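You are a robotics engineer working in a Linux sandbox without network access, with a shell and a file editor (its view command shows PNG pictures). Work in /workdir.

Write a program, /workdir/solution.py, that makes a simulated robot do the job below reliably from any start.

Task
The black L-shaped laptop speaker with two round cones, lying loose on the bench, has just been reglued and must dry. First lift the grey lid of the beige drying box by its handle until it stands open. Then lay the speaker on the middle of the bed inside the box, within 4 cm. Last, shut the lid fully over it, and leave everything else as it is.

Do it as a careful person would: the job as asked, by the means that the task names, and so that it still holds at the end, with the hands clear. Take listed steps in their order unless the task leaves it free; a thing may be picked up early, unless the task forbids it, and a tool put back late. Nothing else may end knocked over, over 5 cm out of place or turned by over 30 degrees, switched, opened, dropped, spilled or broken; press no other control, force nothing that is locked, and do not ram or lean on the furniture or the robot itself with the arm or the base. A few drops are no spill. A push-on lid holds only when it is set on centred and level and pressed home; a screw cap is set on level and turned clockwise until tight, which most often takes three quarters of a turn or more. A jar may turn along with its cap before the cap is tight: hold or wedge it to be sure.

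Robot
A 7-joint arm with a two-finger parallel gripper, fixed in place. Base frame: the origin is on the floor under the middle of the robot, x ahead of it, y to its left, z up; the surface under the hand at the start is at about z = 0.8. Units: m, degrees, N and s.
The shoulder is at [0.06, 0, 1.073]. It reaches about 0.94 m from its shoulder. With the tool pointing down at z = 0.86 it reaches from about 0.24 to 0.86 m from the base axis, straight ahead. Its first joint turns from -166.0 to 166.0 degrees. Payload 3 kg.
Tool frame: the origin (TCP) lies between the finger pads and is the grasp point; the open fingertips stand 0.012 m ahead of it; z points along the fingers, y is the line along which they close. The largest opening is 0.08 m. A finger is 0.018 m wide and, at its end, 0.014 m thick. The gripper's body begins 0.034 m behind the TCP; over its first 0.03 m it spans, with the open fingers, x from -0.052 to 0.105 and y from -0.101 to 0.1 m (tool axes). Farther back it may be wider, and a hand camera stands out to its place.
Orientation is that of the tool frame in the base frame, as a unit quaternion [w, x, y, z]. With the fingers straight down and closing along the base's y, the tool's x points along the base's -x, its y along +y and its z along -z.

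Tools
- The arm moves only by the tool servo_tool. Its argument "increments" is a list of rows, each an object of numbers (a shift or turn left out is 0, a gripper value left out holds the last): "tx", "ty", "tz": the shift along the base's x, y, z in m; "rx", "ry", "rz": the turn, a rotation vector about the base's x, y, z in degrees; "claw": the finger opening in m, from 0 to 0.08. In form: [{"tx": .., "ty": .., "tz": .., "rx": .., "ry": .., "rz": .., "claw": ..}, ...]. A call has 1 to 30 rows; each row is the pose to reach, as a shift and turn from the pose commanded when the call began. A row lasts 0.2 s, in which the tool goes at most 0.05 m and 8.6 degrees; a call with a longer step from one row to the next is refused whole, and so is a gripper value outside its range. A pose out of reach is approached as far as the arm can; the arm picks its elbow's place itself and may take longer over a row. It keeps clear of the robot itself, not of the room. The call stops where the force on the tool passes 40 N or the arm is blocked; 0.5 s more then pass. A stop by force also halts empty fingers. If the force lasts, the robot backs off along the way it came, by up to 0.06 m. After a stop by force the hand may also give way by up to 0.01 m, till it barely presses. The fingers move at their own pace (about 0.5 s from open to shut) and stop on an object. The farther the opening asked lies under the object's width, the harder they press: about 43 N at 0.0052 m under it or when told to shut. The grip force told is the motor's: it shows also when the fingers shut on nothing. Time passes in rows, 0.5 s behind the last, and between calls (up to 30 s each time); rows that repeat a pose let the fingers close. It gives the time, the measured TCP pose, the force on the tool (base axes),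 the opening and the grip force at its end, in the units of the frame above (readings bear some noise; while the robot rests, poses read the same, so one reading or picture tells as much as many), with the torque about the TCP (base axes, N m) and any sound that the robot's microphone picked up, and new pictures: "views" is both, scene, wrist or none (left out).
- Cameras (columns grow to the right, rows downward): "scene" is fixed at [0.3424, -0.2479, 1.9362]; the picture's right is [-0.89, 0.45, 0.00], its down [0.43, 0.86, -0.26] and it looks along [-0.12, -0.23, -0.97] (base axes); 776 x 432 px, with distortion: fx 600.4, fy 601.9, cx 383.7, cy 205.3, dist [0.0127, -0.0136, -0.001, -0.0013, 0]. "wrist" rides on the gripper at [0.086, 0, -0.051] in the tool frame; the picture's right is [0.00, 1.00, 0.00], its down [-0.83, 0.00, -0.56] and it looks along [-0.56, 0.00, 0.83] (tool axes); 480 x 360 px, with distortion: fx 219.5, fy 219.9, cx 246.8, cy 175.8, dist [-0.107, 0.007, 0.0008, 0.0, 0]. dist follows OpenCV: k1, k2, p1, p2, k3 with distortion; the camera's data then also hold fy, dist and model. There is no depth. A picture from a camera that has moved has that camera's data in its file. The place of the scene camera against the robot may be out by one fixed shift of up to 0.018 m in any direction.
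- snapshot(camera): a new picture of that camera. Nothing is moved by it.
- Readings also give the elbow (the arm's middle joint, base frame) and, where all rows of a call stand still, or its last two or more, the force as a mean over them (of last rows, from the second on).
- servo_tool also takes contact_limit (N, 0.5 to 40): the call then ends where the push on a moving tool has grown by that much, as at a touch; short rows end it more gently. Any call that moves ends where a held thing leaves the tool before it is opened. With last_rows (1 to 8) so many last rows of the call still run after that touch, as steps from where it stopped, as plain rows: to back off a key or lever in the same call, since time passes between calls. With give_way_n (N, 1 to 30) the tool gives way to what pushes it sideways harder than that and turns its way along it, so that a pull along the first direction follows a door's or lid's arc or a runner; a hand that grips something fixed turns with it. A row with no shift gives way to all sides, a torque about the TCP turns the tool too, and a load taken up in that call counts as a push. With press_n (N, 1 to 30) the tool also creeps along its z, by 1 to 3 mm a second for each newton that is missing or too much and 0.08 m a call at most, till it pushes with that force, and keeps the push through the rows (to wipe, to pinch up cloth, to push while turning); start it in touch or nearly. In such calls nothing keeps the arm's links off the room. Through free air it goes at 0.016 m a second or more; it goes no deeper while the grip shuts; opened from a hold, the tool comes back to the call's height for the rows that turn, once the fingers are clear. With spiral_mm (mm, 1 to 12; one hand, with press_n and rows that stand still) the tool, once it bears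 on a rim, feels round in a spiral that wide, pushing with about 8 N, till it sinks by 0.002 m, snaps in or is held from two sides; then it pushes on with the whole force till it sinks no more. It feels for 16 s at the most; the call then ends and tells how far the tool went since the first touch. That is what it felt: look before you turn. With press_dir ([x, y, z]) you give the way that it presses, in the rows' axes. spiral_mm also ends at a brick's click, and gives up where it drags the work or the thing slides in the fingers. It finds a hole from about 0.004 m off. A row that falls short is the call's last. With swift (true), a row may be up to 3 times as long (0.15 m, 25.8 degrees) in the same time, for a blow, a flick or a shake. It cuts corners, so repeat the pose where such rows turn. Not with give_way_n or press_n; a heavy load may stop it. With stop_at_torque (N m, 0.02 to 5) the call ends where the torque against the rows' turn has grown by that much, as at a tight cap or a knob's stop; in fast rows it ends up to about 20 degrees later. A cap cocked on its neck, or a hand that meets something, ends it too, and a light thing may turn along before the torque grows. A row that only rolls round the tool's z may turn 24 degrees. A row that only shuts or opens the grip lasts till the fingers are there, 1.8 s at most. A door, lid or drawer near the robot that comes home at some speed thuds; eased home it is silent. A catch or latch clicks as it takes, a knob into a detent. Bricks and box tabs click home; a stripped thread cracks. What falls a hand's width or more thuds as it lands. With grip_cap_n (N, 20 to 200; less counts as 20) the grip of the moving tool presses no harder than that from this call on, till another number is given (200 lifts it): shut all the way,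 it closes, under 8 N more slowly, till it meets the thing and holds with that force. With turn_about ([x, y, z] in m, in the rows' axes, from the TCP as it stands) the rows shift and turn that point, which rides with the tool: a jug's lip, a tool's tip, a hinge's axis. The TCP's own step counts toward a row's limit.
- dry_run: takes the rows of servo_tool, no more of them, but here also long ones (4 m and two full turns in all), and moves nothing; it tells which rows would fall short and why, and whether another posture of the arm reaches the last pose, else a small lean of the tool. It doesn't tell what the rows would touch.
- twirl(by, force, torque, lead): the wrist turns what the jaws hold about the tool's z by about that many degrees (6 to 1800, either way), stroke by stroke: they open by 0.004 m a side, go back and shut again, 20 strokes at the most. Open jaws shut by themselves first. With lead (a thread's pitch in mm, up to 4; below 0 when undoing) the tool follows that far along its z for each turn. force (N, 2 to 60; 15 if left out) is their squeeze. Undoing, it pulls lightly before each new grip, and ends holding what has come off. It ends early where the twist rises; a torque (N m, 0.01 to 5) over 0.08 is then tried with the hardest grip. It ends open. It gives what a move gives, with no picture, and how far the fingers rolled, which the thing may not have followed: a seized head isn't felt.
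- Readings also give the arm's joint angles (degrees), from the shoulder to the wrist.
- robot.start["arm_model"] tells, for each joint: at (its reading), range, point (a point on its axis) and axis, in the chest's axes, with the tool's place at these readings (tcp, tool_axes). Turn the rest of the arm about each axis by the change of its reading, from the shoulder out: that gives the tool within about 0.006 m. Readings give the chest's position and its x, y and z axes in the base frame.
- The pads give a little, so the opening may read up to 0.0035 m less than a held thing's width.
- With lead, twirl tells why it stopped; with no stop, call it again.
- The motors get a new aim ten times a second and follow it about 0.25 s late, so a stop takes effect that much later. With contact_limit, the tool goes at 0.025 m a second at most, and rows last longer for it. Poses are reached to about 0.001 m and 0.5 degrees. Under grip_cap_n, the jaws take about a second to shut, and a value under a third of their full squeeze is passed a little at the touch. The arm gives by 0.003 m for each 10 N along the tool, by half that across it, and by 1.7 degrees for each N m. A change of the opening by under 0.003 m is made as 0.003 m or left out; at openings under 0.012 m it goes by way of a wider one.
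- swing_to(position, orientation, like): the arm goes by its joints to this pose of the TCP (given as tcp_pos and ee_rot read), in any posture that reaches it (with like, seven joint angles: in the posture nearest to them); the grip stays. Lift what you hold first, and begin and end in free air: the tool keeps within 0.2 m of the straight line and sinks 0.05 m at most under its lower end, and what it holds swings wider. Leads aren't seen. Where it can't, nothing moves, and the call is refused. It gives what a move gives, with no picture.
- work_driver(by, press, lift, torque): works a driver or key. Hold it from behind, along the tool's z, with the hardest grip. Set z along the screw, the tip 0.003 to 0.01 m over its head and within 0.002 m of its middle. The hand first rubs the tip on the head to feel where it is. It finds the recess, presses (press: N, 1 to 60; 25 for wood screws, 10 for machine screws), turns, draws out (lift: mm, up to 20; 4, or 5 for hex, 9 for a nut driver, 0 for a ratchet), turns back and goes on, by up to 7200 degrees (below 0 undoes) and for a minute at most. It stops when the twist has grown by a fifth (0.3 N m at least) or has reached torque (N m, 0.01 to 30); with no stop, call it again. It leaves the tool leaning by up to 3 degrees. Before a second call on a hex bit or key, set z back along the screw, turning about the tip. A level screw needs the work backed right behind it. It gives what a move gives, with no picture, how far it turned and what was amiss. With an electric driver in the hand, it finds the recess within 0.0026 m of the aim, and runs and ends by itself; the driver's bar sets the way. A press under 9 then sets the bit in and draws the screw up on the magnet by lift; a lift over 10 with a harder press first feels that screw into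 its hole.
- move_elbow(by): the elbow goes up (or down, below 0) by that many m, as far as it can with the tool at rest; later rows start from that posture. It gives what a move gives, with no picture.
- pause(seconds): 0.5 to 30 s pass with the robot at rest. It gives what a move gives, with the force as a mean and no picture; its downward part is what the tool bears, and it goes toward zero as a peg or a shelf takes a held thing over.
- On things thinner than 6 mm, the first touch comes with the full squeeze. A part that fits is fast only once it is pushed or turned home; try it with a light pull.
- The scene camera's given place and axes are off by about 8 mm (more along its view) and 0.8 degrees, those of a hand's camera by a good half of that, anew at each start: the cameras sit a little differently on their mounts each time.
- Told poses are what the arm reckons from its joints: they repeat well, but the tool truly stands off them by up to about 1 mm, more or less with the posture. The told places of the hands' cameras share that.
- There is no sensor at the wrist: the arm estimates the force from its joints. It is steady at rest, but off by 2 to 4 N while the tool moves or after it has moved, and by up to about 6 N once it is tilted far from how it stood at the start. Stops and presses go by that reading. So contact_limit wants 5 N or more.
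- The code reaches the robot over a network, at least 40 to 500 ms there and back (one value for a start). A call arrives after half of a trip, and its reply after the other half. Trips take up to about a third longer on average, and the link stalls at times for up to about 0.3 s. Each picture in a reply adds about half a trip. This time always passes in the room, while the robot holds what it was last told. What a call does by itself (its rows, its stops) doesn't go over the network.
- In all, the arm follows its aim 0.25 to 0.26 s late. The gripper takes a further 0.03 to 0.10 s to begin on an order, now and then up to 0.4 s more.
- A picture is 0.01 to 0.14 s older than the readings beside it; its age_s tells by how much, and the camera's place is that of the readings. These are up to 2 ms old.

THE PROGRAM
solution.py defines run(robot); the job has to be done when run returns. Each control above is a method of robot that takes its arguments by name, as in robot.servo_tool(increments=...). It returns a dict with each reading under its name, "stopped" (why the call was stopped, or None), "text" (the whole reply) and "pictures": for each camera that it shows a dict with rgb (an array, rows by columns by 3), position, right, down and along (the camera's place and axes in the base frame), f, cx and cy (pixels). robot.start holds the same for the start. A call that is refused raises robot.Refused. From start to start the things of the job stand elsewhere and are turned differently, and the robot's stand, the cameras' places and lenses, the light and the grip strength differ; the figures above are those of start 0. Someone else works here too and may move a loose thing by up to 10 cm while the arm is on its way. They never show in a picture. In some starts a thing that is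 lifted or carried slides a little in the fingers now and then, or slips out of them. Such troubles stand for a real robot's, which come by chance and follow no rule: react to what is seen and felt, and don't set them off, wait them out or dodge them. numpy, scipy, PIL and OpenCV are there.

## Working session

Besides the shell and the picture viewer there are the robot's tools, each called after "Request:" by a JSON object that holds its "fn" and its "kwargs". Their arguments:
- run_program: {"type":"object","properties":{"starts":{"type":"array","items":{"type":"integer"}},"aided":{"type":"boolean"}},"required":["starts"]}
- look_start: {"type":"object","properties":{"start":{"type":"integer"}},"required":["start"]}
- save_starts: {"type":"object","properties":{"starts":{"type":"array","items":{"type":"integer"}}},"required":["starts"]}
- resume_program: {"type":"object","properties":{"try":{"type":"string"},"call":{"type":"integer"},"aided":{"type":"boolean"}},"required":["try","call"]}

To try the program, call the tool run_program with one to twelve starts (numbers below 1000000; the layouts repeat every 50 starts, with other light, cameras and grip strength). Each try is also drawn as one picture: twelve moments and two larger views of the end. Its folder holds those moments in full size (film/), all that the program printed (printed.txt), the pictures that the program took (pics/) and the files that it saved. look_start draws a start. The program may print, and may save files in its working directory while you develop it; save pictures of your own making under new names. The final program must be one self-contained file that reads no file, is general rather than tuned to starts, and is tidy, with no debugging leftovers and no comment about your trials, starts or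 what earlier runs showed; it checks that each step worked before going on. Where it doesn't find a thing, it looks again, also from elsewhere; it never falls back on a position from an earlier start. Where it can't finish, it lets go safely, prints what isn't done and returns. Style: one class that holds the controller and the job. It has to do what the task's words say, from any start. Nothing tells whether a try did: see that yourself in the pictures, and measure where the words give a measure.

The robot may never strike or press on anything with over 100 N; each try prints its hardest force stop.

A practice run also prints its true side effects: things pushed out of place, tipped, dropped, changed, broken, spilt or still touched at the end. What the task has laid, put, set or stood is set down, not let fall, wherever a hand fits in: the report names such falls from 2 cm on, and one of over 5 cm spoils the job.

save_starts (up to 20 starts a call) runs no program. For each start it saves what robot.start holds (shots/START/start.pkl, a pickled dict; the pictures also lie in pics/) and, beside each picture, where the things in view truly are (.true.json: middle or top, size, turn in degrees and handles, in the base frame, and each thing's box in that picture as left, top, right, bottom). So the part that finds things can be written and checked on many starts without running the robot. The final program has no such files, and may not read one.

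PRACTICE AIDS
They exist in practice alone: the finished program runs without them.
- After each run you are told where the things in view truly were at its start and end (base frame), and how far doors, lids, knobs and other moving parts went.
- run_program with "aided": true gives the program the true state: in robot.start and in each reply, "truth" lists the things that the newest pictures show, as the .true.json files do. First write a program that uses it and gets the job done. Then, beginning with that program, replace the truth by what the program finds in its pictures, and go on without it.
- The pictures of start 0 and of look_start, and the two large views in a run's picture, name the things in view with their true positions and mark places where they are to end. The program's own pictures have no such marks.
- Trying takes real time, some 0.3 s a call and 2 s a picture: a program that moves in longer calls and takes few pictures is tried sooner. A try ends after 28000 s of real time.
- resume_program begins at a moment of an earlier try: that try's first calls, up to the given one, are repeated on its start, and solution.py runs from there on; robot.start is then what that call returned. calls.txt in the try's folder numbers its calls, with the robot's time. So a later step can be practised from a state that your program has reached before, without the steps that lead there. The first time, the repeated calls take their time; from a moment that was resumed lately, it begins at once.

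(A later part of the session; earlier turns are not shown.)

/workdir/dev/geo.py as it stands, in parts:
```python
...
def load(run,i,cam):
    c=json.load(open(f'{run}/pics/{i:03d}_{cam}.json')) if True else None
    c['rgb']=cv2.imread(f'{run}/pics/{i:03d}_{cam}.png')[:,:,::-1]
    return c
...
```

```bash
cd /workdir && ls -la . dev runs view | head -100 && cat dev/main.py
```

```text
.:
total 52
drwxr-xr-x  8 agent agent 4096 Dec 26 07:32 .
drwxr-xr-x 22 root  root  4096 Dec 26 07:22 ..
drwxr-xr-x  2 agent agent 4096 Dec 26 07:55 dev
-rw-r--r--  1 agent agent  824 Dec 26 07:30 montage.py
drwxr-xr-x  2 agent agent 4096 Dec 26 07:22 pics
drwxr-xr-x  6 agent agent 4096 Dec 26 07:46 runs
drwxr-xr-x 42 agent agent 4096 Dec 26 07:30 shots
-rw-r--r--  1 agent agent 4213 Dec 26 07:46 solution.py
drwxr-xr-x  3 agent agent 4096 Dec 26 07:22 start0
-rw-r--r--  1 agent agent  934 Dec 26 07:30 t_list.py
drwxr-xr-x  2 agent agent 4096 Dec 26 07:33 view
-rw-r--r--  1 agent agent  721 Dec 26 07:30 zoom.py

dev:
total 92
drwxr-xr-x 2 agent agent  4096 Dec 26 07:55 .
drwxr-xr-x 8 agent agent  4096 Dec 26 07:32 ..
-rw-r--r-- 1 agent agent  2902 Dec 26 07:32 base.py
-rw-r--r-- 1 agent agent   578 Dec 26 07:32 e1.py
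-rw-r--r-- 1 agent agent  1121 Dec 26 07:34 e2.py
-rw-r--r-- 1 agent agent  2141 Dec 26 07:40 e3.py
-rw-r--r-- 1 agent agent  1311 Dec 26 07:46 e4.py
-rw-r--r-- 1 agent agent  4750 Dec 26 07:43 fitbox.py
-rw-r--r-- 1 agent agent  2321 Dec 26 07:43 fitspk.py
-rw-r--r-- 1 agent agent  2097 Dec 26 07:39 geo.py
-rw-r--r-- 1 agent agent   224 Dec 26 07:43 he.npy
-rw-r--r-- 1 agent agent   984 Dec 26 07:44 kin.py
-rw-r--r-- 1 agent agent 31081 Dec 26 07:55 main.py
-rw-r--r-- 1 agent agent   834 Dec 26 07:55 t_scene.py
-rw-r--r-- 1 agent agent  2942 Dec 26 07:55 wrap.py

runs:
total 24
drwxr-xr-x 6 agent agent 4096 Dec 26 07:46 .
drwxr-xr-x 8 agent agent 4096 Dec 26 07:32 ..
drwxr-xr-x 4 agent agent 4096 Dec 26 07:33 003_start9
drwxr-xr-x 4 agent agent 4096 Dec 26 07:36 004_start9
drwxr-xr-x 4 agent agent 4096 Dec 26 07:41 005_start19
drwxr-xr-x 4 agent agent 4096 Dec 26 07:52 006_start10

view:
total 13080
drwxr-xr-x 2 agent agent    4096 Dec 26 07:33 .
drwxr-xr-x 8 agent agent    4096 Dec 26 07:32 ..
-rw-r--r-- 1 agent agent 1197951 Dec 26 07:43 a.png
-rw-r--r-- 1 agent agent 3347317 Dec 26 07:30 m0.png
-rw-r--r-- 1 agent agent 3443921 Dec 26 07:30 m1.png
-rw-r--r-- 1 agent agent 2760261 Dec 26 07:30 m2.png
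-rw-r--r-- 1 agent agent 2627830 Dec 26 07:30 z.png
"""Open the drying box, lay the laptop speaker on its bed and shut the lid again.

Things are found by matching painted templates in top views, and then measured by fitting their
outlines to the edges in the wrist camera's pictures. Poses are 4 x 4 matrices; units are m and
degrees.
"""
import cv2
import numpy as np
from scipy.ndimage import gaussian_filter1d, map_coordinates
from scipy.optimize import least_squares
from scipy.spatial.transform import Rotation

BENCH = 0.8


def rectangle(x0, x1, y0, y1):
    return np.array([(x0, y0), (x1, y0), (x1, y1), (x0, y1)])


def disc(x, y, radius):
    angles = np.linspace(0, 2 * np.pi, 16, endpoint=False)
    return np.column_stack([x + radius * np.cos(angles), y + radius * np.sin(angles)])


# The box's frame: on the bench under the middle of the bed, x towards the hinge, z up.
# A shape is (outline, lower height, upper height, whether it is darker than what surrounds it).
PANEL = (rectangle(-0.110, -0.0594, -0.1197, 0.1197), 0.0356, 0.0356, True)
DISPLAY = (rectangle(-0.0984, -0.072, 0.0119, 0.0825), 0.0362, 0.0362, False)
LID = (rectangle(-0.0541, 0.0528, -0.1226, 0.1226), 0.062, 0.0664, True)
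HINGE = np.array([0.054, 0.0, 0.067])
BAR = np.array([-0.040, 0.0, 0.094])
BED, RIM = 0.036, 0.062
CHAMBER = (0.0494, 0.118)

# The speaker's frame: under its middle, with its block towards -x and its tail towards +y.
SPEAKER = (np.array([(-35.7, 38.8), (-35.9, 1.2), (-6.0, -3.0), (-7.2, -89.0), (15.8, -92.0),
                     (19.3, -55.3), (32.3, -56.3), (32.7, -34.0), (32.3, -12.0), (30.0, -11.0),
                     (30.0, -2.0), (31.3, -1.0), (33.0, 22.0), (28.5, 94.3), (21.5, 91.3),
                     (25.0, 75.0), (26.4, 32.2)]) / 1000, 0.0, 0.0103, True)
BLOCK_GRIP = np.array([-0.0215, 0.0182, 0.0])
BLOCK_SKEW, BLOCK_WIDTH = -6.8, 0.037

# A template is a list of layers (height, painted polygons); the first polygon bounds the layer.
BOX_TEMPLATE = [
    (0.036, [(rectangle(-0.116, -0.057, -0.126, 0.126), (150, 143, 122)),
             (PANEL[0], (38, 38, 40)), (DISPLAY[0], (122, 140, 122)),
             (disc(-0.085, 0.103, 0.013), (140, 45, 40)), (disc(-0.085, 0.103, 0.007), (40, 40, 40))]),
    (0.066, [(rectangle(-0.050, 0.072, -0.145, 0.145), (150, 150, 148)), (LID[0], (58, 68, 80))])]

FINGER_REACH, FINGER_WIDTH, FINGER_THICKNESS = 0.012, 0.018, 0.014
WIDE_OPEN = 0.08


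def frame(shift=(0, 0, 0), turn=(0, 0, 0)):
    """The pose with this shift and this rotation vector."""
    pose = np.eye(4)
    pose[:3, :3] = Rotation.from_rotvec(np.array(turn, float), degrees=True).as_matrix()
    pose[:3, 3] = shift
    return pose


def carry(pose, points):
    return np.asarray(points) @ pose[:3, :3].T + pose[:3, 3]


def rotation_vector(matrix):
    return Rotation.from_matrix(matrix[:3, :3]).as_rotvec(degrees=True)


def heading(vector):
    return np.degrees(np.arctan2(vector[1], vector[0]))


def wrap(angle):
    return (angle + 180) % 360 - 180


def hand(place, pitch=0.0, roll=0.0, yaw=0.0):
    """A tool pose: fingers down and leaning towards +x by pitch, the camera behind at roll 0."""
    return frame(place, (0, 0, yaw)) @ frame(turn=(0, 180 - pitch, 0)) @ frame(turn=(0, 0, roll))


def backed(pose, distance):
    return pose @ frame((0, 0, -distance))


def raised(pose, height):
    return frame((0, 0, height)) @ pose


def lid_frame(angle):
    """Takes points of the shut lid to where they are at this angle, in the box's frame."""
    return frame(HINGE, (0, angle, 0)) @ frame(-HINGE)


def span(first, last, step):
    return np.linspace(first, last, int(np.ceil(abs(last - first) / step)) + 1)


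def silhouette(shape, eye):
    """Points on a shape's outline as seen from eye, with tangents and normals to the bright side."""
    corners, low, high, dark = shape
    points, tangents, normals = [], [], []
    for start, end in zip(corners, np.roll(corners, -1, axis=0)):
        length = np.linalg.norm(end - start)
        if length < 0.008:
            continue
        along = (end - start) / length
        outward = np.array([along[1], -along[0]])
        side_seen = (eye[:2] - start) @ outward > 0
        height = low if side_seen == (eye[2] > high) else high
        for distance in span(0.004, length - 0.004, max(0.003, length / 20)):
            points.append([*(start + distance * along), height])
            tangents.append([*along, 0])
            normals.append([*(outward if dark else -outward), 0])
    return np.array(points), np.array(tangents), np.array(normals)


class DryingJob:
    """The controller, the measuring and the three steps of the job."""

    def __init__(self, robot):
        self.robot = robot
        self.state = robot.start
        self.aim = self.tool()
        self.mount = np.zeros(6)
        self.box = None
        self.lid_angle = 0.0
        self.held = None
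        model = robot.start["arm_model"]
        joints = np.array(model["point"]) + robot.start["chest position"]
        offset = joints[6] - joints[5]
        flange = np.array(model["axis"][6])
        self.shoulder = joints[1]
        self.arm_length = np.linalg.norm(joints[3] - joints[1]) + np.linalg.norm(joints[5] - joints[3])
        self.wrist_back = (np.array(model["tcp"]) - model["point"][5]) @ flange
        self.wrist_aside = np.linalg.norm(offset - (offset @ flange) * flange)
        self.roll_middle = np.mean(model["range"][6])

    # ------------------------------------------------------------------ moving

    def tool(self):
        w, x, y, z = self.state["ee_rot"]
        return frame(self.state["tcp_pos"], Rotation.from_quat([x, y, z, w]).as_rotvec(degrees=True))

    def slack(self, pose):
        """How much farther the arm could stretch with the tool at this pose."""
        ray = pose[:3, 3] - self.shoulder
        along = ray @ pose[:3, 2]
        across = np.sqrt(ray @ ray - along ** 2)
        return self.arm_length - np.hypot(along - self.wrist_back, across - self.wrist_aside)

    def row(self, pose):
        values = [*(pose[:3, 3] - self.aim[:3, 3]), *rotation_vector(pose @ np.linalg.inv(self.aim))]
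        return dict(zip(("tx", "ty", "tz", "rx", "ry", "rz"), map(float, values)))

    def in_reach(self, poses):
        reply = self.robot.dry_run(increments=[self.row(pose) for pose in poses])
        return "would fall short" not in reply

    def move(self, poses, step=0.04, claw=None, **options):
        """Passes through the poses in rows of at most step; tells whether the tool got there."""
        path, last = [], self.aim
        for pose in poses:
            shift, turn = pose[:3, 3] - last[:3, 3], rotation_vector(pose @ np.linalg.inv(last))
            count = int(max(np.linalg.norm(shift) / step, np.linalg.norm(turn) / min(8, 300 * step))) + 1
            for part in np.arange(1, count + 1) / count:
                between = frame(turn=part * turn) @ last
                between[:3, 3] = last[:3, 3] + part * shift
                path.append(between)
            last = pose
        path.append(last)
        grip = {} if claw is None else {"claw": claw}
        for first in range(0, len(path), 30):
            part = path[first:first + 30]
            self.state = self.robot.servo_tool(increments=[self.row(pose) | grip for pose in part], **options)
            error = np.linalg.inv(part[-1]) @ self.tool()
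            shift, turn = error[:3, 3], rotation_vector(error)
            if self.state["stopped"] or np.linalg.norm(shift) > 0.005 or np.linalg.norm(turn) > 3:
                self.aim = self.tool()
                return False
            self.aim = part[-1] @ frame(0.3 * shift, 0.3 * turn)
        return True

    def jaws(self, opening, **options):
        self.state = self.robot.servo_tool(increments=[{"claw": opening}] * 3, **options)
        return self.state["opening"]

    def route(self, start, goal, other_way=False):
        """Poses round the robot from start to goal, turning the way that suits the last joint."""
        rays = [pose[:3, 3] - self.shoulder for pose in (start, goal)]
        bearings = [heading(ray) for ray in rays]
        radii = [np.hypot(*ray[:2]) for ray in rays]
        rolls = [wrap(bearing - heading(-pose[:3, 0]) - self.roll_middle)
                 for bearing, pose in zip(bearings, (start, goal))]
        swing = wrap(bearings[1] - bearings[0])
        spin = swing - (rolls[1] - rolls[0])
        if other_way:
            spin -= np.copysign(360, spin)
        lean = rotation_vector(frame(turn=(0, 0, -spin)) @ goal @ np.linalg.inv(start))
        count = int(max(abs(spin) / 45, abs(swing) / 20)) + 1
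        poses = []
        for part in np.arange(1, count + 1) / count:
            pose = frame(turn=(0, 0, part * spin)) @ frame(turn=part * lean) @ start
            ray = (np.interp(part, (0, 1), radii), 0, rays[0][2] + part * (rays[1][2] - rays[0][2]))
            pose[:3, 3] = carry(frame(self.shoulder, (0, 0, bearings[0] + part * swing)), ray)
            poses.append(pose)
        return poses

    def plan(self, goal, then=()):
        """The route from here to goal on which the arm can also go on through then, or None."""
        for other_way in (False, True):
            poses = self.route(self.aim, goal, other_way)
            if self.in_reach(poses + list(then)):
                return poses
        return None

    def travel(self, goal, **options):
        poses = self.plan(goal)
        if poses is None or not self.move(poses, **options):
            raise RuntimeError("the arm could not get to where it was to go")

    # ------------------------------------------------------------------ seeing

    def view(self, camera, reply=None):
        """A picture with its camera's pose, taken now unless a reply is given."""
        picture = (reply or self.robot.snapshot(camera=camera))["pictures"][camera]
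        axes = np.column_stack([picture["right"], picture["down"], picture["along"]])
        rgb = np.asarray(picture["rgb"], np.float32)
        return {"rgb": rgb, "grey": rgb.mean(axis=2), "on_hand": camera == "wrist",
                "pose": frame(picture["position"], rotation_vector(axes)),
                "focal": np.array([picture["f"], picture.get("fy", picture["f"])]),
                "centre": np.array([picture["cx"], picture["cy"]]),
                "dist": np.array(picture.get("dist", np.zeros(5))),
                "tool": self.tool(), "opening": self.state["opening"]}

    def camera(self, view, mount=None):
        """The camera's pose; that of the wrist camera is corrected for how it sits on its mount."""
        mount = self.mount if mount is None else mount
        return view["pose"] @ frame(mount[:3], mount[3:]) if view["on_hand"] else view["pose"]

    @staticmethod
    def pixels(view, camera, points):
        local = carry(np.linalg.inv(camera), points)
        x, y = np.moveaxis(local[..., :2] / np.maximum(local[..., 2:], 1e-3), -1, 0)
        k1, k2, p1, p2, k3 = view["dist"]
        r2 = x * x + y * y
        near = np.minimum(r2, 3.5)
        scale = 1 + near * (k1 + near * (k2 + near * k3))
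        bent = np.stack([x * scale + 2 * p1 * x * y + p2 * (near + 2 * x * x) * (r2 < 3.5),
                         y * scale + 2 * p2 * x * y + p1 * (near + 2 * y * y) * (r2 < 3.5)], axis=-1)
        return bent * view["focal"] + view["centre"]

    def shown(self, view, camera, points):
        """Which points lie in the picture and are not behind the fingers or the gripper's body."""
        spots = self.pixels(view, camera, points)
        inside = np.all((spots > 5) & (spots < np.array(view["grey"].shape[::-1]) - 6), axis=-1)
        inside &= (points - camera[:3, 3]) @ camera[:3, 2] > 0.02
        if not view["on_hand"]:
            return inside
        to_tool = np.linalg.inv(view["tool"])
        eye, local = carry(to_tool, camera[:3, 3]), carry(to_tool, points)
        for face in (FINGER_WIDTH / 2 + 0.002, -FINGER_WIDTH / 2):
            part = (eye[0] - face) / np.maximum(eye[0] - local[..., 0], 1e-6)
            crossing = eye + part[..., None] * (local - eye)
            aside, ahead = np.abs(crossing[..., 1]) - view["opening"] / 2, crossing[..., 2]
            finger = (ahead < FINGER_REACH + 0.002) & (aside > -0.002) & (aside < 0.021 - 0.3 * ahead)
            inside &= ~((part < 1) & (finger | (ahead < -0.028)))
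        return inside

    def top_view(self, view, centre, half, cell, height):
        """The plane at this height as an array over base x and y, and where it is in sight."""
        ticks = np.arange(-half, half, cell)
        x, y = np.meshgrid(centre[0] + ticks, centre[1] + ticks, indexing="ij")
        points = np.stack([x, y, np.full_like(x, height)], axis=-1)
        camera = self.camera(view)
        spots = self.pixels(view, camera, points).astype(np.float32)
        blur = max(0.3, 0.4 * cell * view["focal"][0] / (camera[2, 3] - height))
        image = cv2.remap(cv2.GaussianBlur(view["rgb"], (0, 0), blur), spots, None, cv2.INTER_LINEAR)
< truncated lines 332-384 >
... along[:, ::-1] * (-1, 1)
        across *= np.sign(np.sum(across * (bright - spots), axis=1, keepdims=True))
        offsets = np.arange(-width - 0.5, width + 0.6, 0.25)
        lines = spots[:, None] + across[:, None] * offsets[:, None]
        profile = sum(map_coordinates(view["grey"], (lines + side * along[:, None]).T[::-1], order=1,
                                      mode="nearest").T for side in (-1.5, 0, 1.5)) / 3
        slope = gaussian_filter1d(profile[:, 4:] - profile[:, :-4], 1.5, axis=1)
        peak = np.clip(slope.argmax(axis=1), 1, slope.shape[1] - 2)
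        before, top, after = (slope[np.arange(len(peak)), peak + k] for k in (-1, 0, 1))
        nudge = np.clip((before - after) / (2 * (before - 2 * top + after) - 1e-9), -1, 1)
        return points, spots, across, offsets[2:-2][peak] + 0.25 * nudge, top

    def fit(self, views, model, spread, widths):
        """Fits a model's outlines to the pictures' edges, seeking within each of widths in turn.

        model(values) gives the camera's mount and a list of (shape, pose); the values are about
        0 +- spread. Gives the values and, for each view and shape, the share of outline found.
        """
        values = np.zeros(len(spread))

        def misfit(values):
            mount, parts = model(values)
            cameras = [self.camera(view, mount) for view in views]
            gaps = [np.sum((self.pixels(views[i], cameras[i], carry(parts[j][1], points)) - spots) * across, axis=1)
                    for i, j, points, spots, across in marks]
            return np.concatenate(gaps + [0.3 * values / spread])

        shares = np.zeros((len(views), len(model(values)[1])))
        for turn, width in enumerate([*widths, 2]):
            mount, parts = model(values)
            marks = []
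            for i, view in enumerate(views):
                for j, part in enumerate(parts):
                    points, spots, across, offset, strength = self.edges(view, self.camera(view, mount), *part, width)
                    good = (strength > 3) & (np.abs(offset) < width - 0.2)
                    marks.append((i, j, points[good], (spots + across * offset[:, None])[good], across[good]))
                    shares[i, j] = np.sum(good & (np.abs(offset) < 1.5)) / max(len(good), 20)
            if turn < len(widths):
                values = least_squares(misfit, values, loss="cauchy", f_scale=max(0.4, width / 4),
                                       x_scale=spread, max_nfev=10).x
        return values, shares

    # ------------------------------------------------------------------ the box

    def box_parts(self, box, angle):
        return [(PANEL, box), (DISPLAY, box), (LID, box @ lid_frame(angle))]

    def find_box(self):
        """Finds the box in the scene camera's picture, or else from the hand, and measures it."""
        bearing = heading(self.aim[:3, 3] - self.shoulder)
        for swing in (None, 0, -45, 45, -90, 90):
            if swing is None:
                views = [self.view("scene", self.robot.start)]
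            else:
                self.travel(frame(self.shoulder, (0, 0, bearing + swing)) @ hand((0.42, 0, 0.08), 10))
                views = [self.view("scene"), self.view("wrist")]
            for view in views:
                for score, box in self.match(view, BOX_TEMPLATE, self.shoulder, 1.15, 0.005, np.arange(0, 360, 6)):
                    facing = (box[:3, 3] - self.shoulder) @ box[:3, 0] > 0.4
                    near = self.slack(box @ hand(BAR, 40, -90)) > 0
                    if score > 0.5 and facing and near and self.survey_box(box):
                        return
        raise RuntimeError("the drying box was not found")

    def survey_box(self, box):
        """Looks at the box from several sides, and fits its pose and the wrist camera's mount."""
        self.travel(box @ hand((-0.42, 0, 0.27)), claw=WIDE_OPEN)
        self.move([box @ hand((-0.2, -0.02, 0.24))])
        view = self.view("wrist")
        yaws = heading(box[:3, 0]) + np.arange(-30, 31, 2)
        score, found = self.match(view, BOX_TEMPLATE, box[:3, 3], 0.3, 0.003, yaws)[0]
        if score > 0.55:
            views = [view]
            for pose in (hand((-0.10, 0, 0.17), 8), hand((-0.16, -0.03, 0.16), 0, -45), hand((-0.09, 0, 0.17), 35, -90)):
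                self.move([found @ pose])
                views.append(self.view("wrist"))

            def model(values):
                box = found @ frame(values[:3], (0, 0, values[3]))
                return values[4:], self.box_parts(box, 0)

            spread = np.array([0.01, 0.01, 0.002, 2] + [0.005] * 3 + [0.6] * 3)
            values, shares = self.fit(views, model, spread, (12, 9, 6, 4, 3, 2))
            if shares[:, :2].min() > 0.6:
                self.mount, self.box = values[4:], model(values)[1][0][1]
                return True
        self.move([box @ hand((-0.42, 0, 0.27))])
        return False

    def measure_box(self, view):
        """Updates the box's pose and the lid's angle from one picture; tells whether both showed."""
        def body(values):
            return None, self.box_parts(start @ frame((*values[:2], 0), (0, 0, values[2])), 0)[:2]

        start, spread = self.box, np.array([0.01, 0.01, 2])
        values, shares = self.fit([view], body, spread, (6, 4, 2))
        if shares.min() < 0.6:
            yaws = heading(start[:3, 0]) + np.arange(-40, 41, 2)
            start = self.match(view, BOX_TEMPLATE[:1], start[:3, 3], 0.3, 0.003, yaws, start[2, 3])[0][1]
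            values, shares = self.fit([view], body, spread, (8, 6, 4, 2))
            if shares.min() < 0.6:
                return False
        self.box = body(values)[1][0][1]
        camera, angles = self.camera(view), np.arange(0, 103, 1.0)
        scores = [np.clip(self.edges(view, camera, LID, self.box @ lid_frame(angle), 1.5)[4], 0, 12).sum()
                  for angle in angles]
        rough = angles[np.argmax(scores)]
        values, shares = self.fit([view], lambda values: (None, [(LID, self.box @ lid_frame(rough + values[0]))]),
                                  np.array([3.0]), (3, 2))
        self.lid_angle = rough + values[0]
        return shares.min() > 0.4

    def look_at_box(self):
        """Measures the box and its lid from in front of it, from elsewhere if need be."""
        for pose in (hand((-0.13, -0.02, 0.23), 20, -90), hand((-0.17, -0.03, 0.25), 5, -45),
                     hand((-0.26, 0, 0.27), 5)):
            self.travel(self.box @ pose, claw=WIDE_OPEN)
            if self.measure_box(self.view("wrist")):
                return self.lid_angle
        raise RuntimeError("the box and its lid could not be made out")

    # ------------------------------------------------------------------ the lid

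    def at_lid(self, angle, point, pitch, ahead, above):
        """The tool pose, jaws one above the other, with a point of the lid so far ahead and above."""
        pose = hand(carry(lid_frame(angle), point), pitch, -90)
        return self.box @ pose @ frame((0, above, -ahead))

    def grip_pose(self, angle):
        return self.at_lid(angle, BAR, 40, 0.004, 0)

    def hook_pose(self, angle, play=0.0):
        """The upper finger is through the handle and bears on the bar with its back."""
        pitch = min(40, 90 - angle + np.interp(angle, (50, 75), (0, 15)))
        return self.at_lid(angle, BAR, pitch, 0.004, WIDE_OPEN / 2 + 0.020 + play)

    def push_pose(self, angle):
        """The upper fingertip bears on the lid's inner face, near its edge."""
        return self.at_lid(angle, (BAR[0], 0, LID[1]), 50, FINGER_REACH, WIDE_OPEN / 2 + FINGER_THICKNESS - 0.001)

    def pull_pose(self, angle):
        """The upper pad lies over the lid's edge."""
        pitch = np.interp(angle, (40, 90), (45, 52))
        return self.at_lid(angle, (LID[0][0, 0], 0, LID[2]), pitch, FINGER_REACH - 0.011, WIDE_OPEN / 2)

    def widest(self, pose_at, limit):
        """The largest lid angle up to limit at which the arm still reaches pose_at(angle)."""
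        return max((angle for angle in range(50, limit + 1) if self.slack(pose_at(angle)) > 0.005), default=50)

    def swing_by_handle(self, start, end):
        """Grips the handle's bar, turns the lid from start to end and lets go."""
        grip = self.grip_pose(start)
        self.move([backed(grip, 0.04)], claw=0.022 if start < 20 else 0.016)
        if self.move([grip], 0.008, contact_limit=8) and self.jaws(0.0, grip_cap_n=20) > 0.004:
            self.move([self.grip_pose(angle) for angle in span(start, end, 2)], 0.006)
        self.jaws(0.014)
        self.move([backed(self.aim, 0.05)], 0.012)

    def lift_by_hook(self, start, end):
        """Puts one finger through the handle and raises the lid with it."""
        hook = self.hook_pose(start, 0.0035)
        self.move([backed(hook, 0.045)])
        if self.move([hook], 0.008, contact_limit=8):
            self.move([self.hook_pose(angle) for angle in span(start, end, 2)], 0.006)
        self.move([backed(self.aim, 0.05)], 0.012)

    def push_open(self, start, end):
        self.move([self.push_pose(start - 20)])
        self.move([self.push_pose(angle) for angle in span(start - 10, end, 2)], 0.006)
        self.move([self.push_pose(end - 25)], 0.015)

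    def pull_forward(self, start, end):
        """Reaches over the lid's edge and draws it down to where the handle can be gripped."""
        pull = self.pull_pose(start)
        over = raised(pull, 0.03)
        self.move([backed(over, 0.05), over])
        self.move([pull], 0.008)
        self.move([self.pull_pose(angle) for angle in span(start, end, 2)], 0.006)
        self.move([backed(self.aim, 0.05)], 0.012)

    def open_lid(self):
        """Raises the lid by its handle as far as the arm can, and then eases it wide open."""
        hooked = self.widest(self.hook_pose, 92)
        wide = min(self.widest(self.pull_pose, 100) - 2, self.widest(self.push_pose, 98))
        for _ in range(8):
            angle = self.look_at_box()
            if angle < 46:
                self.swing_by_handle(angle, 51)
            elif angle < hooked - 8:
                self.lift_by_hook(angle, hooked)
            elif angle < wide - 3:
                self.push_open(angle, wide)
            else:
                return
        if self.look_at_box() < 75:
            raise RuntimeError("the lid would not stand open")

    def shut_lid(self):
        for _ in range(7):
            angle = self.look_at_box()
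            if angle > 50:
                self.pull_forward(angle, 44)
            elif angle > 0.8:
                self.swing_by_handle(angle, -1)
            else:
                return
        raise RuntimeError("the lid would not shut")

    # ------------------------------------------------------------------ the speaker

    def measure_speaker(self, view, pose, widths, tilt=1.0):
        """Refines the speaker's pose in one picture; gives it with the share of outline found."""
        def model(values):
            return None, [(SPEAKER, pose @ frame(values[:3], values[3:]))]

        values, shares = self.fit([view], model, np.array([0.01, 0.01, 0.002 * tilt, tilt, tilt, 5]), widths)
        return model(values)[1][0][1], shares[0, 0]

    def match_speaker(self, view, centre, half, cell, level=BENCH):
        outline = SPEAKER[0]
        margin = cv2.convexHull(np.vstack([outline + step for step in disc(0, 0, 0.012)]).astype(np.float32))[:, 0]
        template = [(0.007, [(margin, (150, 150, 150)), (outline, (45, 45, 45))])]
        return self.match(view, template, centre, half, cell, np.arange(0, 360, 6), level)

    def find_speaker(self):
        """The pose of the speaker on the bench, as seen from above it."""
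        score, hint = self.match_speaker(self.view("scene", self.robot.start), self.shoulder, 0.8, 0.004)[0]
        bearing = heading(hint[:3, 3] - self.shoulder)
        self.travel(frame(self.shoulder, (0, 0, bearing)) @ hand((0.36, 0, -0.04), -25), claw=WIDE_OPEN)
        view = self.view("wrist")
        for score, pose in self.match_speaker(view, self.camera(view)[:3, 3], 0.45, 0.003):
            pose, share = self.measure_speaker(view, pose, (6, 4, 3, 2))
            if score > 0.5 and share > 0.7:
                return pose
        raise RuntimeError("the speaker was not found")

    def block_grip(self, speaker, pitch):
        """The tool pose that grips the speaker's block, with the fingertips just off the bench."""
        lean = np.radians(pitch)
        height = 0.0015 + FINGER_REACH * np.cos(lean) + FINGER_WIDTH / 2 * abs(np.sin(lean))
        lead = (height - 0.005) * np.tan(lean)
        return speaker @ frame(BLOCK_GRIP, (0, 0, BLOCK_SKEW)) @ hand((-lead, 0, height), pitch)

    def bed_pose(self):
        return self.box @ frame((0.003, 0, BED), (0, 0, 3))

    def lay_speaker(self):
        pitch = next(pitch for pitch in range(0, 27) if self.slack(self.block_grip(self.bed_pose(), pitch)) > 0.01 or pitch == 26)
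        speaker = self.find_speaker()
        grip = self.block_grip(speaker, pitch)
        self.move(self.plan(raised(grip, 0.06), [grip]))
        speaker, share = self.measure_speaker(self.view("wrist"), speaker, (8, 5, 3, 2))
        print("close", share)
        grip = self.block_grip(speaker, pitch)
        self.move([raised(grip, 0.025)], claw=0.056)
        self.move([grip], 0.008, contact_limit=8)
        print("at", self.measure_speaker(self.view("wrist"), speaker, (8, 5, 3, 2))[1])
        print("grip", self.jaws(0.0, grip_cap_n=45), self.state["gripper_force"])
        self.held = np.linalg.inv(self.tool()) @ speaker
        self.move([raised(self.aim, 0.03)], 0.01)
        goal = self.bed_pose() @ np.linalg.inv(self.held)
        for place in ((-0.40, 0, -0.006), (-0.19, 0, -0.006), (-0.19, 0, 0.04), (0, 0, 0.04)):
            self.travel(frame(self.box[:3, :3] @ place) @ goal, step=0.025)
            expected = self.tool() @ self.held
            speaker, share = self.measure_speaker(self.view("wrist"), expected, (10, 6, 4, 2), 8)
            change = np.linalg.inv(expected) @ speaker
            print("in hand", share, change[:3, 3], rotation_vector(change), self.state["opening"])
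        self.move([raised(goal, -0.001)], 0.008, contact_limit=8)
        self.jaws(0.05)
        self.view("wrist")
        self.move([backed(self.aim, 0.06)], 0.015)
        for pose in (hand((-0.05, 0, 0.16), 22), hand((-0.05, -0.02, 0.2), 22, -90)):
            self.travel(self.box @ pose, claw=WIDE_OPEN)
            speaker, share = self.measure_speaker(self.view("wrist"), self.bed_pose(), (8, 5, 3, 2), 3)
            print("in box", share, (np.linalg.inv(self.box) @ speaker)[:3, 3])

    def run(self):
        self.find_box()
        self.open_lid()
        self.lay_speaker()
        self.shut_lid()
        self.travel(self.box @ hand((-0.42, 0, 0.27)))


def run(robot):
    DryingJob(robot).run()
```

```bash
cd /workdir && cat dev/wrap.py && cat dev/geo.py && cat dev/kin.py
```

```text
# ---- development wrapper
import pickle, time as _time, traceback
np.set_printoptions(precision=4, suppress=True, linewidth=220)
class Spy:
    def __init__(s, r):
        s.r = r; s.start = r.start; s.Refused = r.Refused; s.truth = {}; s.n = 0; s.clock = 0; s.note(r.start); s.maxf = 0
    def note(s, o):
        for t in o.get("truth") or []: s.truth[t["name"]] = t
        s.clock = o.get("clock", s.clock)
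    def __getattr__(s, name):
        def call(**k):
            o = getattr(s.r, name)(**k); s.n += 1; s.note(o)
            if "wrist_force" in o and name != "snapshot":
                f = np.linalg.norm(o["wrist_force"])
                if o["stopped"] or f > 7: print(f"   #{s.n} {name} t={o['clock']} stopped={o['stopped']} F={o['wrist_force']} p={o['tcp_pos']} q={o['joint angles']}")
            return o
        return call
class DevJob(DryingJob):
    views = []
    def tb(s):
        t = s.robot.truth.get("glue drying box lid")
        if not t: return None
        ax = np.array(t["axis"], float); ax /= np.linalg.norm(ax); u = np.cross(ax, [0, 0, 1.]); o = np.array(t["pivot"]) - 0.054 * u; o[2] = 0.8
        return frame(o, (0, 0, heading(u)))
    def ts(s):
        t = s.robot.truth.get("left-channel speaker")
        return t and frame(np.array(t["centre"]) - (0, 0, 0.0053), (0, 0, t["yaw"] + 90))
    def err(s, a, b):
        if a is None: return ""
        e = np.linalg.inv(a) @ b; return f"err {(e[:3,3]*1000).round(1)} {rotation_vector(e).round(1)}"
    def view(s, camera, reply=None):
        v = super().view(camera, reply)
        s.views.append({**{k: x for k, x in v.items() if k not in ("rgb", "grey")}, "rgb": v["rgb"].astype(np.uint8), "n": s.robot.n, "mount": s.mount, "box": s.box, "held": s.held, "truth": dict(s.robot.truth)})
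        return v
    def move(s, poses, *a, **k):
        ok = super().move(poses, *a, **k)
        if not ok: print(f"   #{s.robot.n} move short: {s.err(poses[-1], s.tool())} q={s.state['joint angles']}")
        return ok
    def survey_box(s, box):
        ok = super().survey_box(box); print(f"#{s.robot.n} survey", ok, "coarse", s.err(s.tb(), box), "fine", s.err(s.tb(), s.box) if ok else "", "mount", s.mount); return ok
    def measure_box(s, view):
        ok = super().measure_box(view); print(f"#{s.robot.n} t={s.robot.clock} lid {ok} {s.lid_angle:.1f} true {s.robot.truth.get('glue drying box lid', {}).get('now')}", s.err(s.tb(), s.box)); return ok
    def measure_speaker(s, view, pose, *a, **k):
        r = super().measure_speaker(view, pose, *a, **k)
        if VERBOSE: print(f"#{s.robot.n} speaker share {r[1]:.2f} at {r[0][:3,3]}", s.err(s.ts(), r[0]))
        return r
VERBOSE = True
def run(robot):
    job = DevJob(Spy(robot))
    try: job.run()
    except Exception: traceback.print_exc(file=__import__("sys").stdout)
    finally: pickle.dump(job.views, open("views.pkl", "wb"))
    print("END t", job.robot.clock, "calls", job.robot.n)
import numpy as np, cv2, json, pickle
np.set_printoptions(precision=4, suppress=True, linewidth=200)
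def load(run,i,cam):
    c=json.load(open(f'{run}/pics/{i:03d}_{cam}.json')) if True else None
    c['rgb']=cv2.imread(f'{run}/pics/{i:03d}_{cam}.png')[:,:,::-1]
    return c
def KR(c):
    K=np.array([[c['f'],0,c['cx']],[0,c.get('fy',c['f']),c['cy']],[0,0,1.]])
    R=np.array([c['right'],c['down'],c['along']],float)
    return K,np.array(c.get('dist',[0]*5),float),R,np.array(c['position'],float)
def proj(c,P):
    K,D,R,p=KR(c); X=(np.asarray(P,float)-p)@R.T
    x=X[...,0]/X[...,2]; y=X[...,1]/X[...,2]; r2=x*x+y*y
    k=1+D[0]*r2+D[1]*r2**2+D[4]*r2**3
    xd=x*k+2*D[2]*x*y+D[3]*(r2+2*x*x); yd=y*k+D[2]*(r2+2*y*y)+2*D[3]*x*y
    return np.stack([K[0,0]*xd+K[0,2],K[1,1]*yd+K[1,2]],-1)
def ray(c,px):
    K,D,R,p=KR(c)
    n=cv2.undistortPointsIter(np.array([[px]],float),K,D,None,None,(3,50,1e-9))[0,0]
    d=R.T@np.array([n[0],n[1],1]); return p,d/np.linalg.norm(d)
def tri(obs):
    A=np.zeros((3,3));b=np.zeros(3)
    for c,px in obs:
        p,d=ray(c,px); M=np.eye(3)-np.outer(d,d); A+=M; b+=M@p
    X=np.linalg.solve(A,b)
    return X,[float(np.round(np.linalg.norm(proj(c,X)-px),1)) for c,px in obs]
def start(i):
    s=pickle.load(open(f'/workdir/shots/{i}/start.pkl','rb')); T={}
    for c in ('wrist','scene'):
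        for t in json.load(open(f'/workdir/shots/{i}/pics/000_{c}.true.json'))['things']: T[t['name']]=t
    l=T['glue drying box lid']; ax=np.array(l['axis'],float); ax/=np.linalg.norm(ax)
    u=np.cross(ax,[0,0,1.]); o=np.array(l['pivot'])-0.054*u; o[2]=0
    s['T']=T; s['Rb']=np.column_stack([u,ax,[0,0,1]]); s['ob']=o
    return s
def inbox(s,c):
    c=dict(c); R=s['Rb']
    c['position']=R.T@(np.array(c['position'])-s['ob'])
    for k in ('right','down','along'): c[k]=R.T@np.array(c[k])
    return c
def ortho(c,z,u0,u1,v0,v1,res):
    U,V=np.meshgrid(np.arange(u1,u0,-res),np.arange(v1,v0,-res),indexing='ij')
    px=proj(c,np.stack([U,V,U*0+z],-1)).astype(np.float32)
    return cv2.remap(np.ascontiguousarray(c['rgb']),px[...,0],px[...,1],cv2.INTER_CUBIC)
import sys; sys.path.insert(0,'/workdir/dev')
from geo import *
from scipy.spatial.transform import Rotation as Rot
S0=pickle.load(open('/workdir/shots/0/start.pkl','rb')); M=S0['arm_model']
CH=np.array([0,0,1.073])
def frames(q):
    T=np.eye(4); out=[]
    for k in range(7):
        a=np.array(M['axis'][k]);a/=np.linalg.norm(a); p=np.array(M['point'][k])+CH
        R=Rot.from_rotvec(a*np.radians(q[k]-M['at'][k])).as_matrix()
        D=np.eye(4);D[:3,:3]=R;D[:3,3]=p-R@p
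        T=T@D; out.append((T[:3,:3]@p+T[:3,3],T[:3,:3]@a))
    return out,T[:3,:3]@(np.array(M['tcp'])+CH)+T[:3,3],T[:3,:3]@np.array(M['tool_axes']).T
def slack(p,R,sh):
    d=p-sh; a=d@R[:,2]; return 0.7194-np.hypot(a-0.2071,np.sqrt(d@d-a*a)-0.088)
def rot(axis,deg): 
    a=np.array(axis,float); return Rot.from_rotvec(a/np.linalg.norm(a)*np.radians(deg)).as_matrix()
def T(pitch,roll=0,yaw=0,beta=0):
    return rot([0,0,1],yaw)@rot([0,1,0],-pitch)@np.diag([-1.,1,-1])@rot([0,0,1],roll)@rot([0,1,0],beta)
```

```bash
cd /workdir && sed -n 226,300p dev/main.py && cat dev/t_scene.py && cat montage.py zoom.py
```

```text
        """A picture with its camera's pose, taken now unless a reply is given."""
        picture = (reply or self.robot.snapshot(camera=camera))["pictures"][camera]
        axes = np.column_stack([picture["right"], picture["down"], picture["along"]])
        rgb = np.asarray(picture["rgb"], np.float32)
        return {"rgb": rgb, "grey": rgb.mean(axis=2), "on_hand": camera == "wrist",
                "pose": frame(picture["position"], rotation_vector(axes)),
                "focal": np.array([picture["f"], picture.get("fy", picture["f"])]),
                "centre": np.array([picture["cx"], picture["cy"]]),
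                "dist": np.array(picture.get("dist", np.zeros(5))),
                "tool": self.tool(), "opening": self.state["opening"]}

    def camera(self, view, mount=None):
        """The camera's pose; that of the wrist camera is corrected for how it sits on its mount."""
        mount = self.mount if mount is None else mount
        return view["pose"] @ frame(mount[:3], mount[3:]) if view["on_hand"] else view["pose"]

    @staticmethod
    def pixels(view, camera, points):
        local = carry(np.linalg.inv(camera), points)
        x, y = np.moveaxis(local[..., :2] / np.maximum(local[..., 2:], 1e-3), -1, 0)
        k1, k2, p1, p2, k3 = view["dist"]
        r2 = x * x + y * y
        near = np.minimum(r2, 3.5)
        scale = 1 + near * (k1 + near * (k2 + near * k3))
        bent = np.stack([x * scale + 2 * p1 * x * y + p2 * (near + 2 * x * x) * (r2 < 3.5),
                         y * scale + 2 * p2 * x * y + p1 * (near + 2 * y * y) * (r2 < 3.5)], axis=-1)
        return bent * view["focal"] + view["centre"]

    def shown(self, view, camera, points):
        """Which points lie in the picture and are not behind the fingers or the gripper's body."""
        spots = self.pixels(view, camera, points)
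        inside = np.all((spots > 5) & (spots < np.array(view["grey"].shape[::-1]) - 6), axis=-1)
        inside &= (points - camera[:3, 3]) @ camera[:3, 2] > 0.02
        if not view["on_hand"]:
            return inside
        to_tool = np.linalg.inv(view["tool"])
        eye, local = carry(to_tool, camera[:3, 3]), carry(to_tool, points)
        for face in (FINGER_WIDTH / 2 + 0.002, -FINGER_WIDTH / 2):
            part = (eye[0] - face) / np.maximum(eye[0] - local[..., 0], 1e-6)
            crossing = eye + part[..., None] * (local - eye)
            aside, ahead = np.abs(crossing[..., 1]) - view["opening"] / 2, crossing[..., 2]
            finger = (ahead < FINGER_REACH + 0.002) & (aside > -0.002) & (aside < 0.021 - 0.3 * ahead)
            inside &= ~((part < 1) & (finger | (ahead < -0.028)))
        return inside

    def top_view(self, view, centre, half, cell, height):
        """The plane at this height as an array over base x and y, and where it is in sight."""
        ticks = np.arange(-half, half, cell)
        x, y = np.meshgrid(centre[0] + ticks, centre[1] + ticks, indexing="ij")
        points = np.stack([x, y, np.full_like(x, height)], axis=-1)
        camera = self.camera(view)
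        spots = self.pixels(view, camera, points).astype(np.float32)
        blur = max(0.3, 0.4 * cell * view["focal"][0] / (camera[2, 3] - height))
        image = cv2.remap(cv2.GaussianBlur(view["rgb"], (0, 0), blur), spots, None, cv2.INTER_LINEAR)
        seen = self.shown(view, camera, points)
        image[~seen] = np.median(view["rgb"].reshape(-1, 3)[::7], axis=0)
        return image, seen

    @staticmethod
    def paint(polygons, yaw, cell):
        """A template layer turned by yaw, and its mask, both centred on the thing's origin."""
        fine = 4
        size = 2 * int(np.linalg.norm(polygons[0][0], axis=1).max() / cell + 1) + 1
        canvas = np.zeros((size * fine, size * fine, 4), np.uint8)
        for corners, colour in polygons:
            spots = corners @ frame(turn=(0, 0, yaw))[:2, :2].T / cell * fine + (size * fine - 1) / 2
            cv2.fillPoly(canvas, [np.round(spots[:, ::-1]).astype(np.int32)], (*colour, 255))
        canvas = cv2.resize(canvas.astype(np.float32), (size, size), interpolation=cv2.INTER_AREA)
        return canvas[..., :3], (canvas[..., 3] > 254).astype(np.float32)

    def match(self, view, template, centre, half, cell, yaws, level=BENCH):
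        """The best places for a template round centre, as (score, pose), best first."""
        images = [self.top_view(view, centre, half, cell, level + height)[0] for height, _ in template]
        sums = []
        for yaw in yaws:
import sys,time; sys.path.insert(0,'/workdir/dev')
from geo import start
from main import *
class R: pass
np.set_printoptions(precision=3,suppress=True,linewidth=200)
for i in map(int,sys.argv[1:]):
    s=start(i); r=R(); r.start=s; j=DryingJob(r); v=j.view('scene',s); t=time.time()
    m=j.match(v,BOX_TEMPLATE,j.shoulder,1.15,0.005,np.arange(0,360,6)); t1=time.time()
    e=s['Rb'].T@(m[0][1][:3,3]-s['ob']); e2=s['Rb'].T@(m[1][1][:3,3]-s['ob'])
    k=j.match_speaker(v,j.shoulder,0.8,0.004); sp=s['T']['left-channel speaker']
    print(i,'box',round(m[0][0],2),e[:2],round(wrap(heading(m[0][1][:3,0])-heading(s['Rb'][:,0]))),'2nd',round(m[1][0],2),e2[:2],'| spk',round(k[0][0],2),(k[0][1][:3,3]-sp['centre'])[:2],round(wrap(heading(k[0][1][:3,0])-sp['yaw']-90)),round(k[1][0],2),'time %.1f %.1f'%(t1-t,time.time()-t1),flush=True)
import pickle, sys, numpy as np, cv2
def mont(ids, cam, name, cols=3, sc=1.0):
    ims=[]
    for i in ids:
        s=pickle.load(open(f'shots/{i}/start.pkl','rb'))
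        im=s['pictures'][cam]['rgb'][:,:,::-1].copy()
        if cam=='scene':
            h,w=im.shape[:2]; c=np.zeros((480,860,3),np.uint8); c[:min(h,480),:min(w,860)]=im[:480,:860]; im=c
        im=cv2.resize(im,None,fx=sc,fy=sc,interpolation=cv2.INTER_AREA)
        cv2.putText(im,str(i),(5,25),0,0.9,(0,0,255),2)
        ims.append(im)
    while len(ims)%cols: ims.append(ims[0]*0)
    cv2.imwrite(name,np.vstack([np.hstack(ims[k:k+cols]) for k in range(0,len(ims),cols)]))
if __name__=='__main__':
    mont(range(0,12),'scene','view/m0.png',3,0.75)
    mont(range(12,24),'scene','view/m1.png',3,0.75)
    mont(range(24,40),'scene','view/m2.png',4,0.58)
import pickle, json, numpy as np, cv2
rows=[]
for ids in ([1,3,6,11],[19,37,12,20]):
    r=[];r2=[]
    for i in ids:
        s=pickle.load(open(f'shots/{i}/start.pkl','rb'))
        im=s['pictures']['scene']['rgb'][:,:,::-1]
        im=cv2.copyMakeBorder(im,200,200,200,200,0)
        T={t['name']:t for t in json.load(open(f'shots/{i}/pics/000_scene.true.json'))['things']}
        for nm,R,rr in (('glue drying box lid',110,r),('left-channel speaker',65,r2)):
            b=T[nm]['box']; cx=(b[0]+b[2])//2+200; cy=(b[1]+b[3])//2+200
            rr.append(cv2.resize(im[cy-R:cy+R,cx-R:cx+R],(440,440),interpolation=cv2.INTER_CUBIC))
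    rows+= [np.hstack(r),np.hstack(r2)]
cv2.imwrite('view/z.png',np.vstack(rows[:3]))
```

```bash
cd /workdir && cat dev/main.py dev/wrap.py > solution.py && python -c "import ast;ast.parse(open('solution.py').read())" && python - <<'E'
import json
for c in ('scene','wrist'):
    d=json.load(open(f'/workdir/shots/9/pics/000_{c}.true.json'))
    for t in d['things']: print(c, json.dumps(t)[:400])
E
```

```text
scene {"name": "glue drying box lid", "centre": [0.878, 0.12, 0.866], "handles": [[0.84, 0.12, 0.894]], "moves": "turns", "axis": [0.0, 1.0, 0.0], "pivot": [0.934, 0.12, 0.867], "now": -0.0, "shut_open": [0.0, 100.0], "box": [541, 185, 620, 324]}
scene {"name": "left-channel speaker", "centre": [0.302, 0.243, 0.805], "size": [0.188, 0.072, 0.011], "yaw": -83.0, "tilt": 0, "foot_top_z": [0.8, 0.811], "box": [241, 163, 284, 257]}
scene {"name": "glue drying box bed", "top": [0.88, 0.12, 0.836], "size": [0.234, 0.097], "yaw": -90.0}
wrist {"name": "glue drying box lid", "centre": [0.878, 0.12, 0.866], "handles": [[0.84, 0.12, 0.894]], "moves": "turns", "axis": [0.0, 1.0, 0.0], "pivot": [0.934, 0.12, 0.867], "now": -0.0, "shut_open": [0.0, 100.0], "box": [158, 262, 235, 286]}
wrist {"name": "left-channel speaker", "centre": [0.302, 0.243, 0.805], "size": [0.188, 0.072, 0.011], "yaw": -83.0, "tilt": 0, "foot_top_z": [0.8, 0.811], "box": [173, 47, 272, 95]}
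wrist {"name": "glue drying box bed", "top": [0.88, 0.12, 0.836], "size": [0.234, 0.097], "yaw": -90.0}
```

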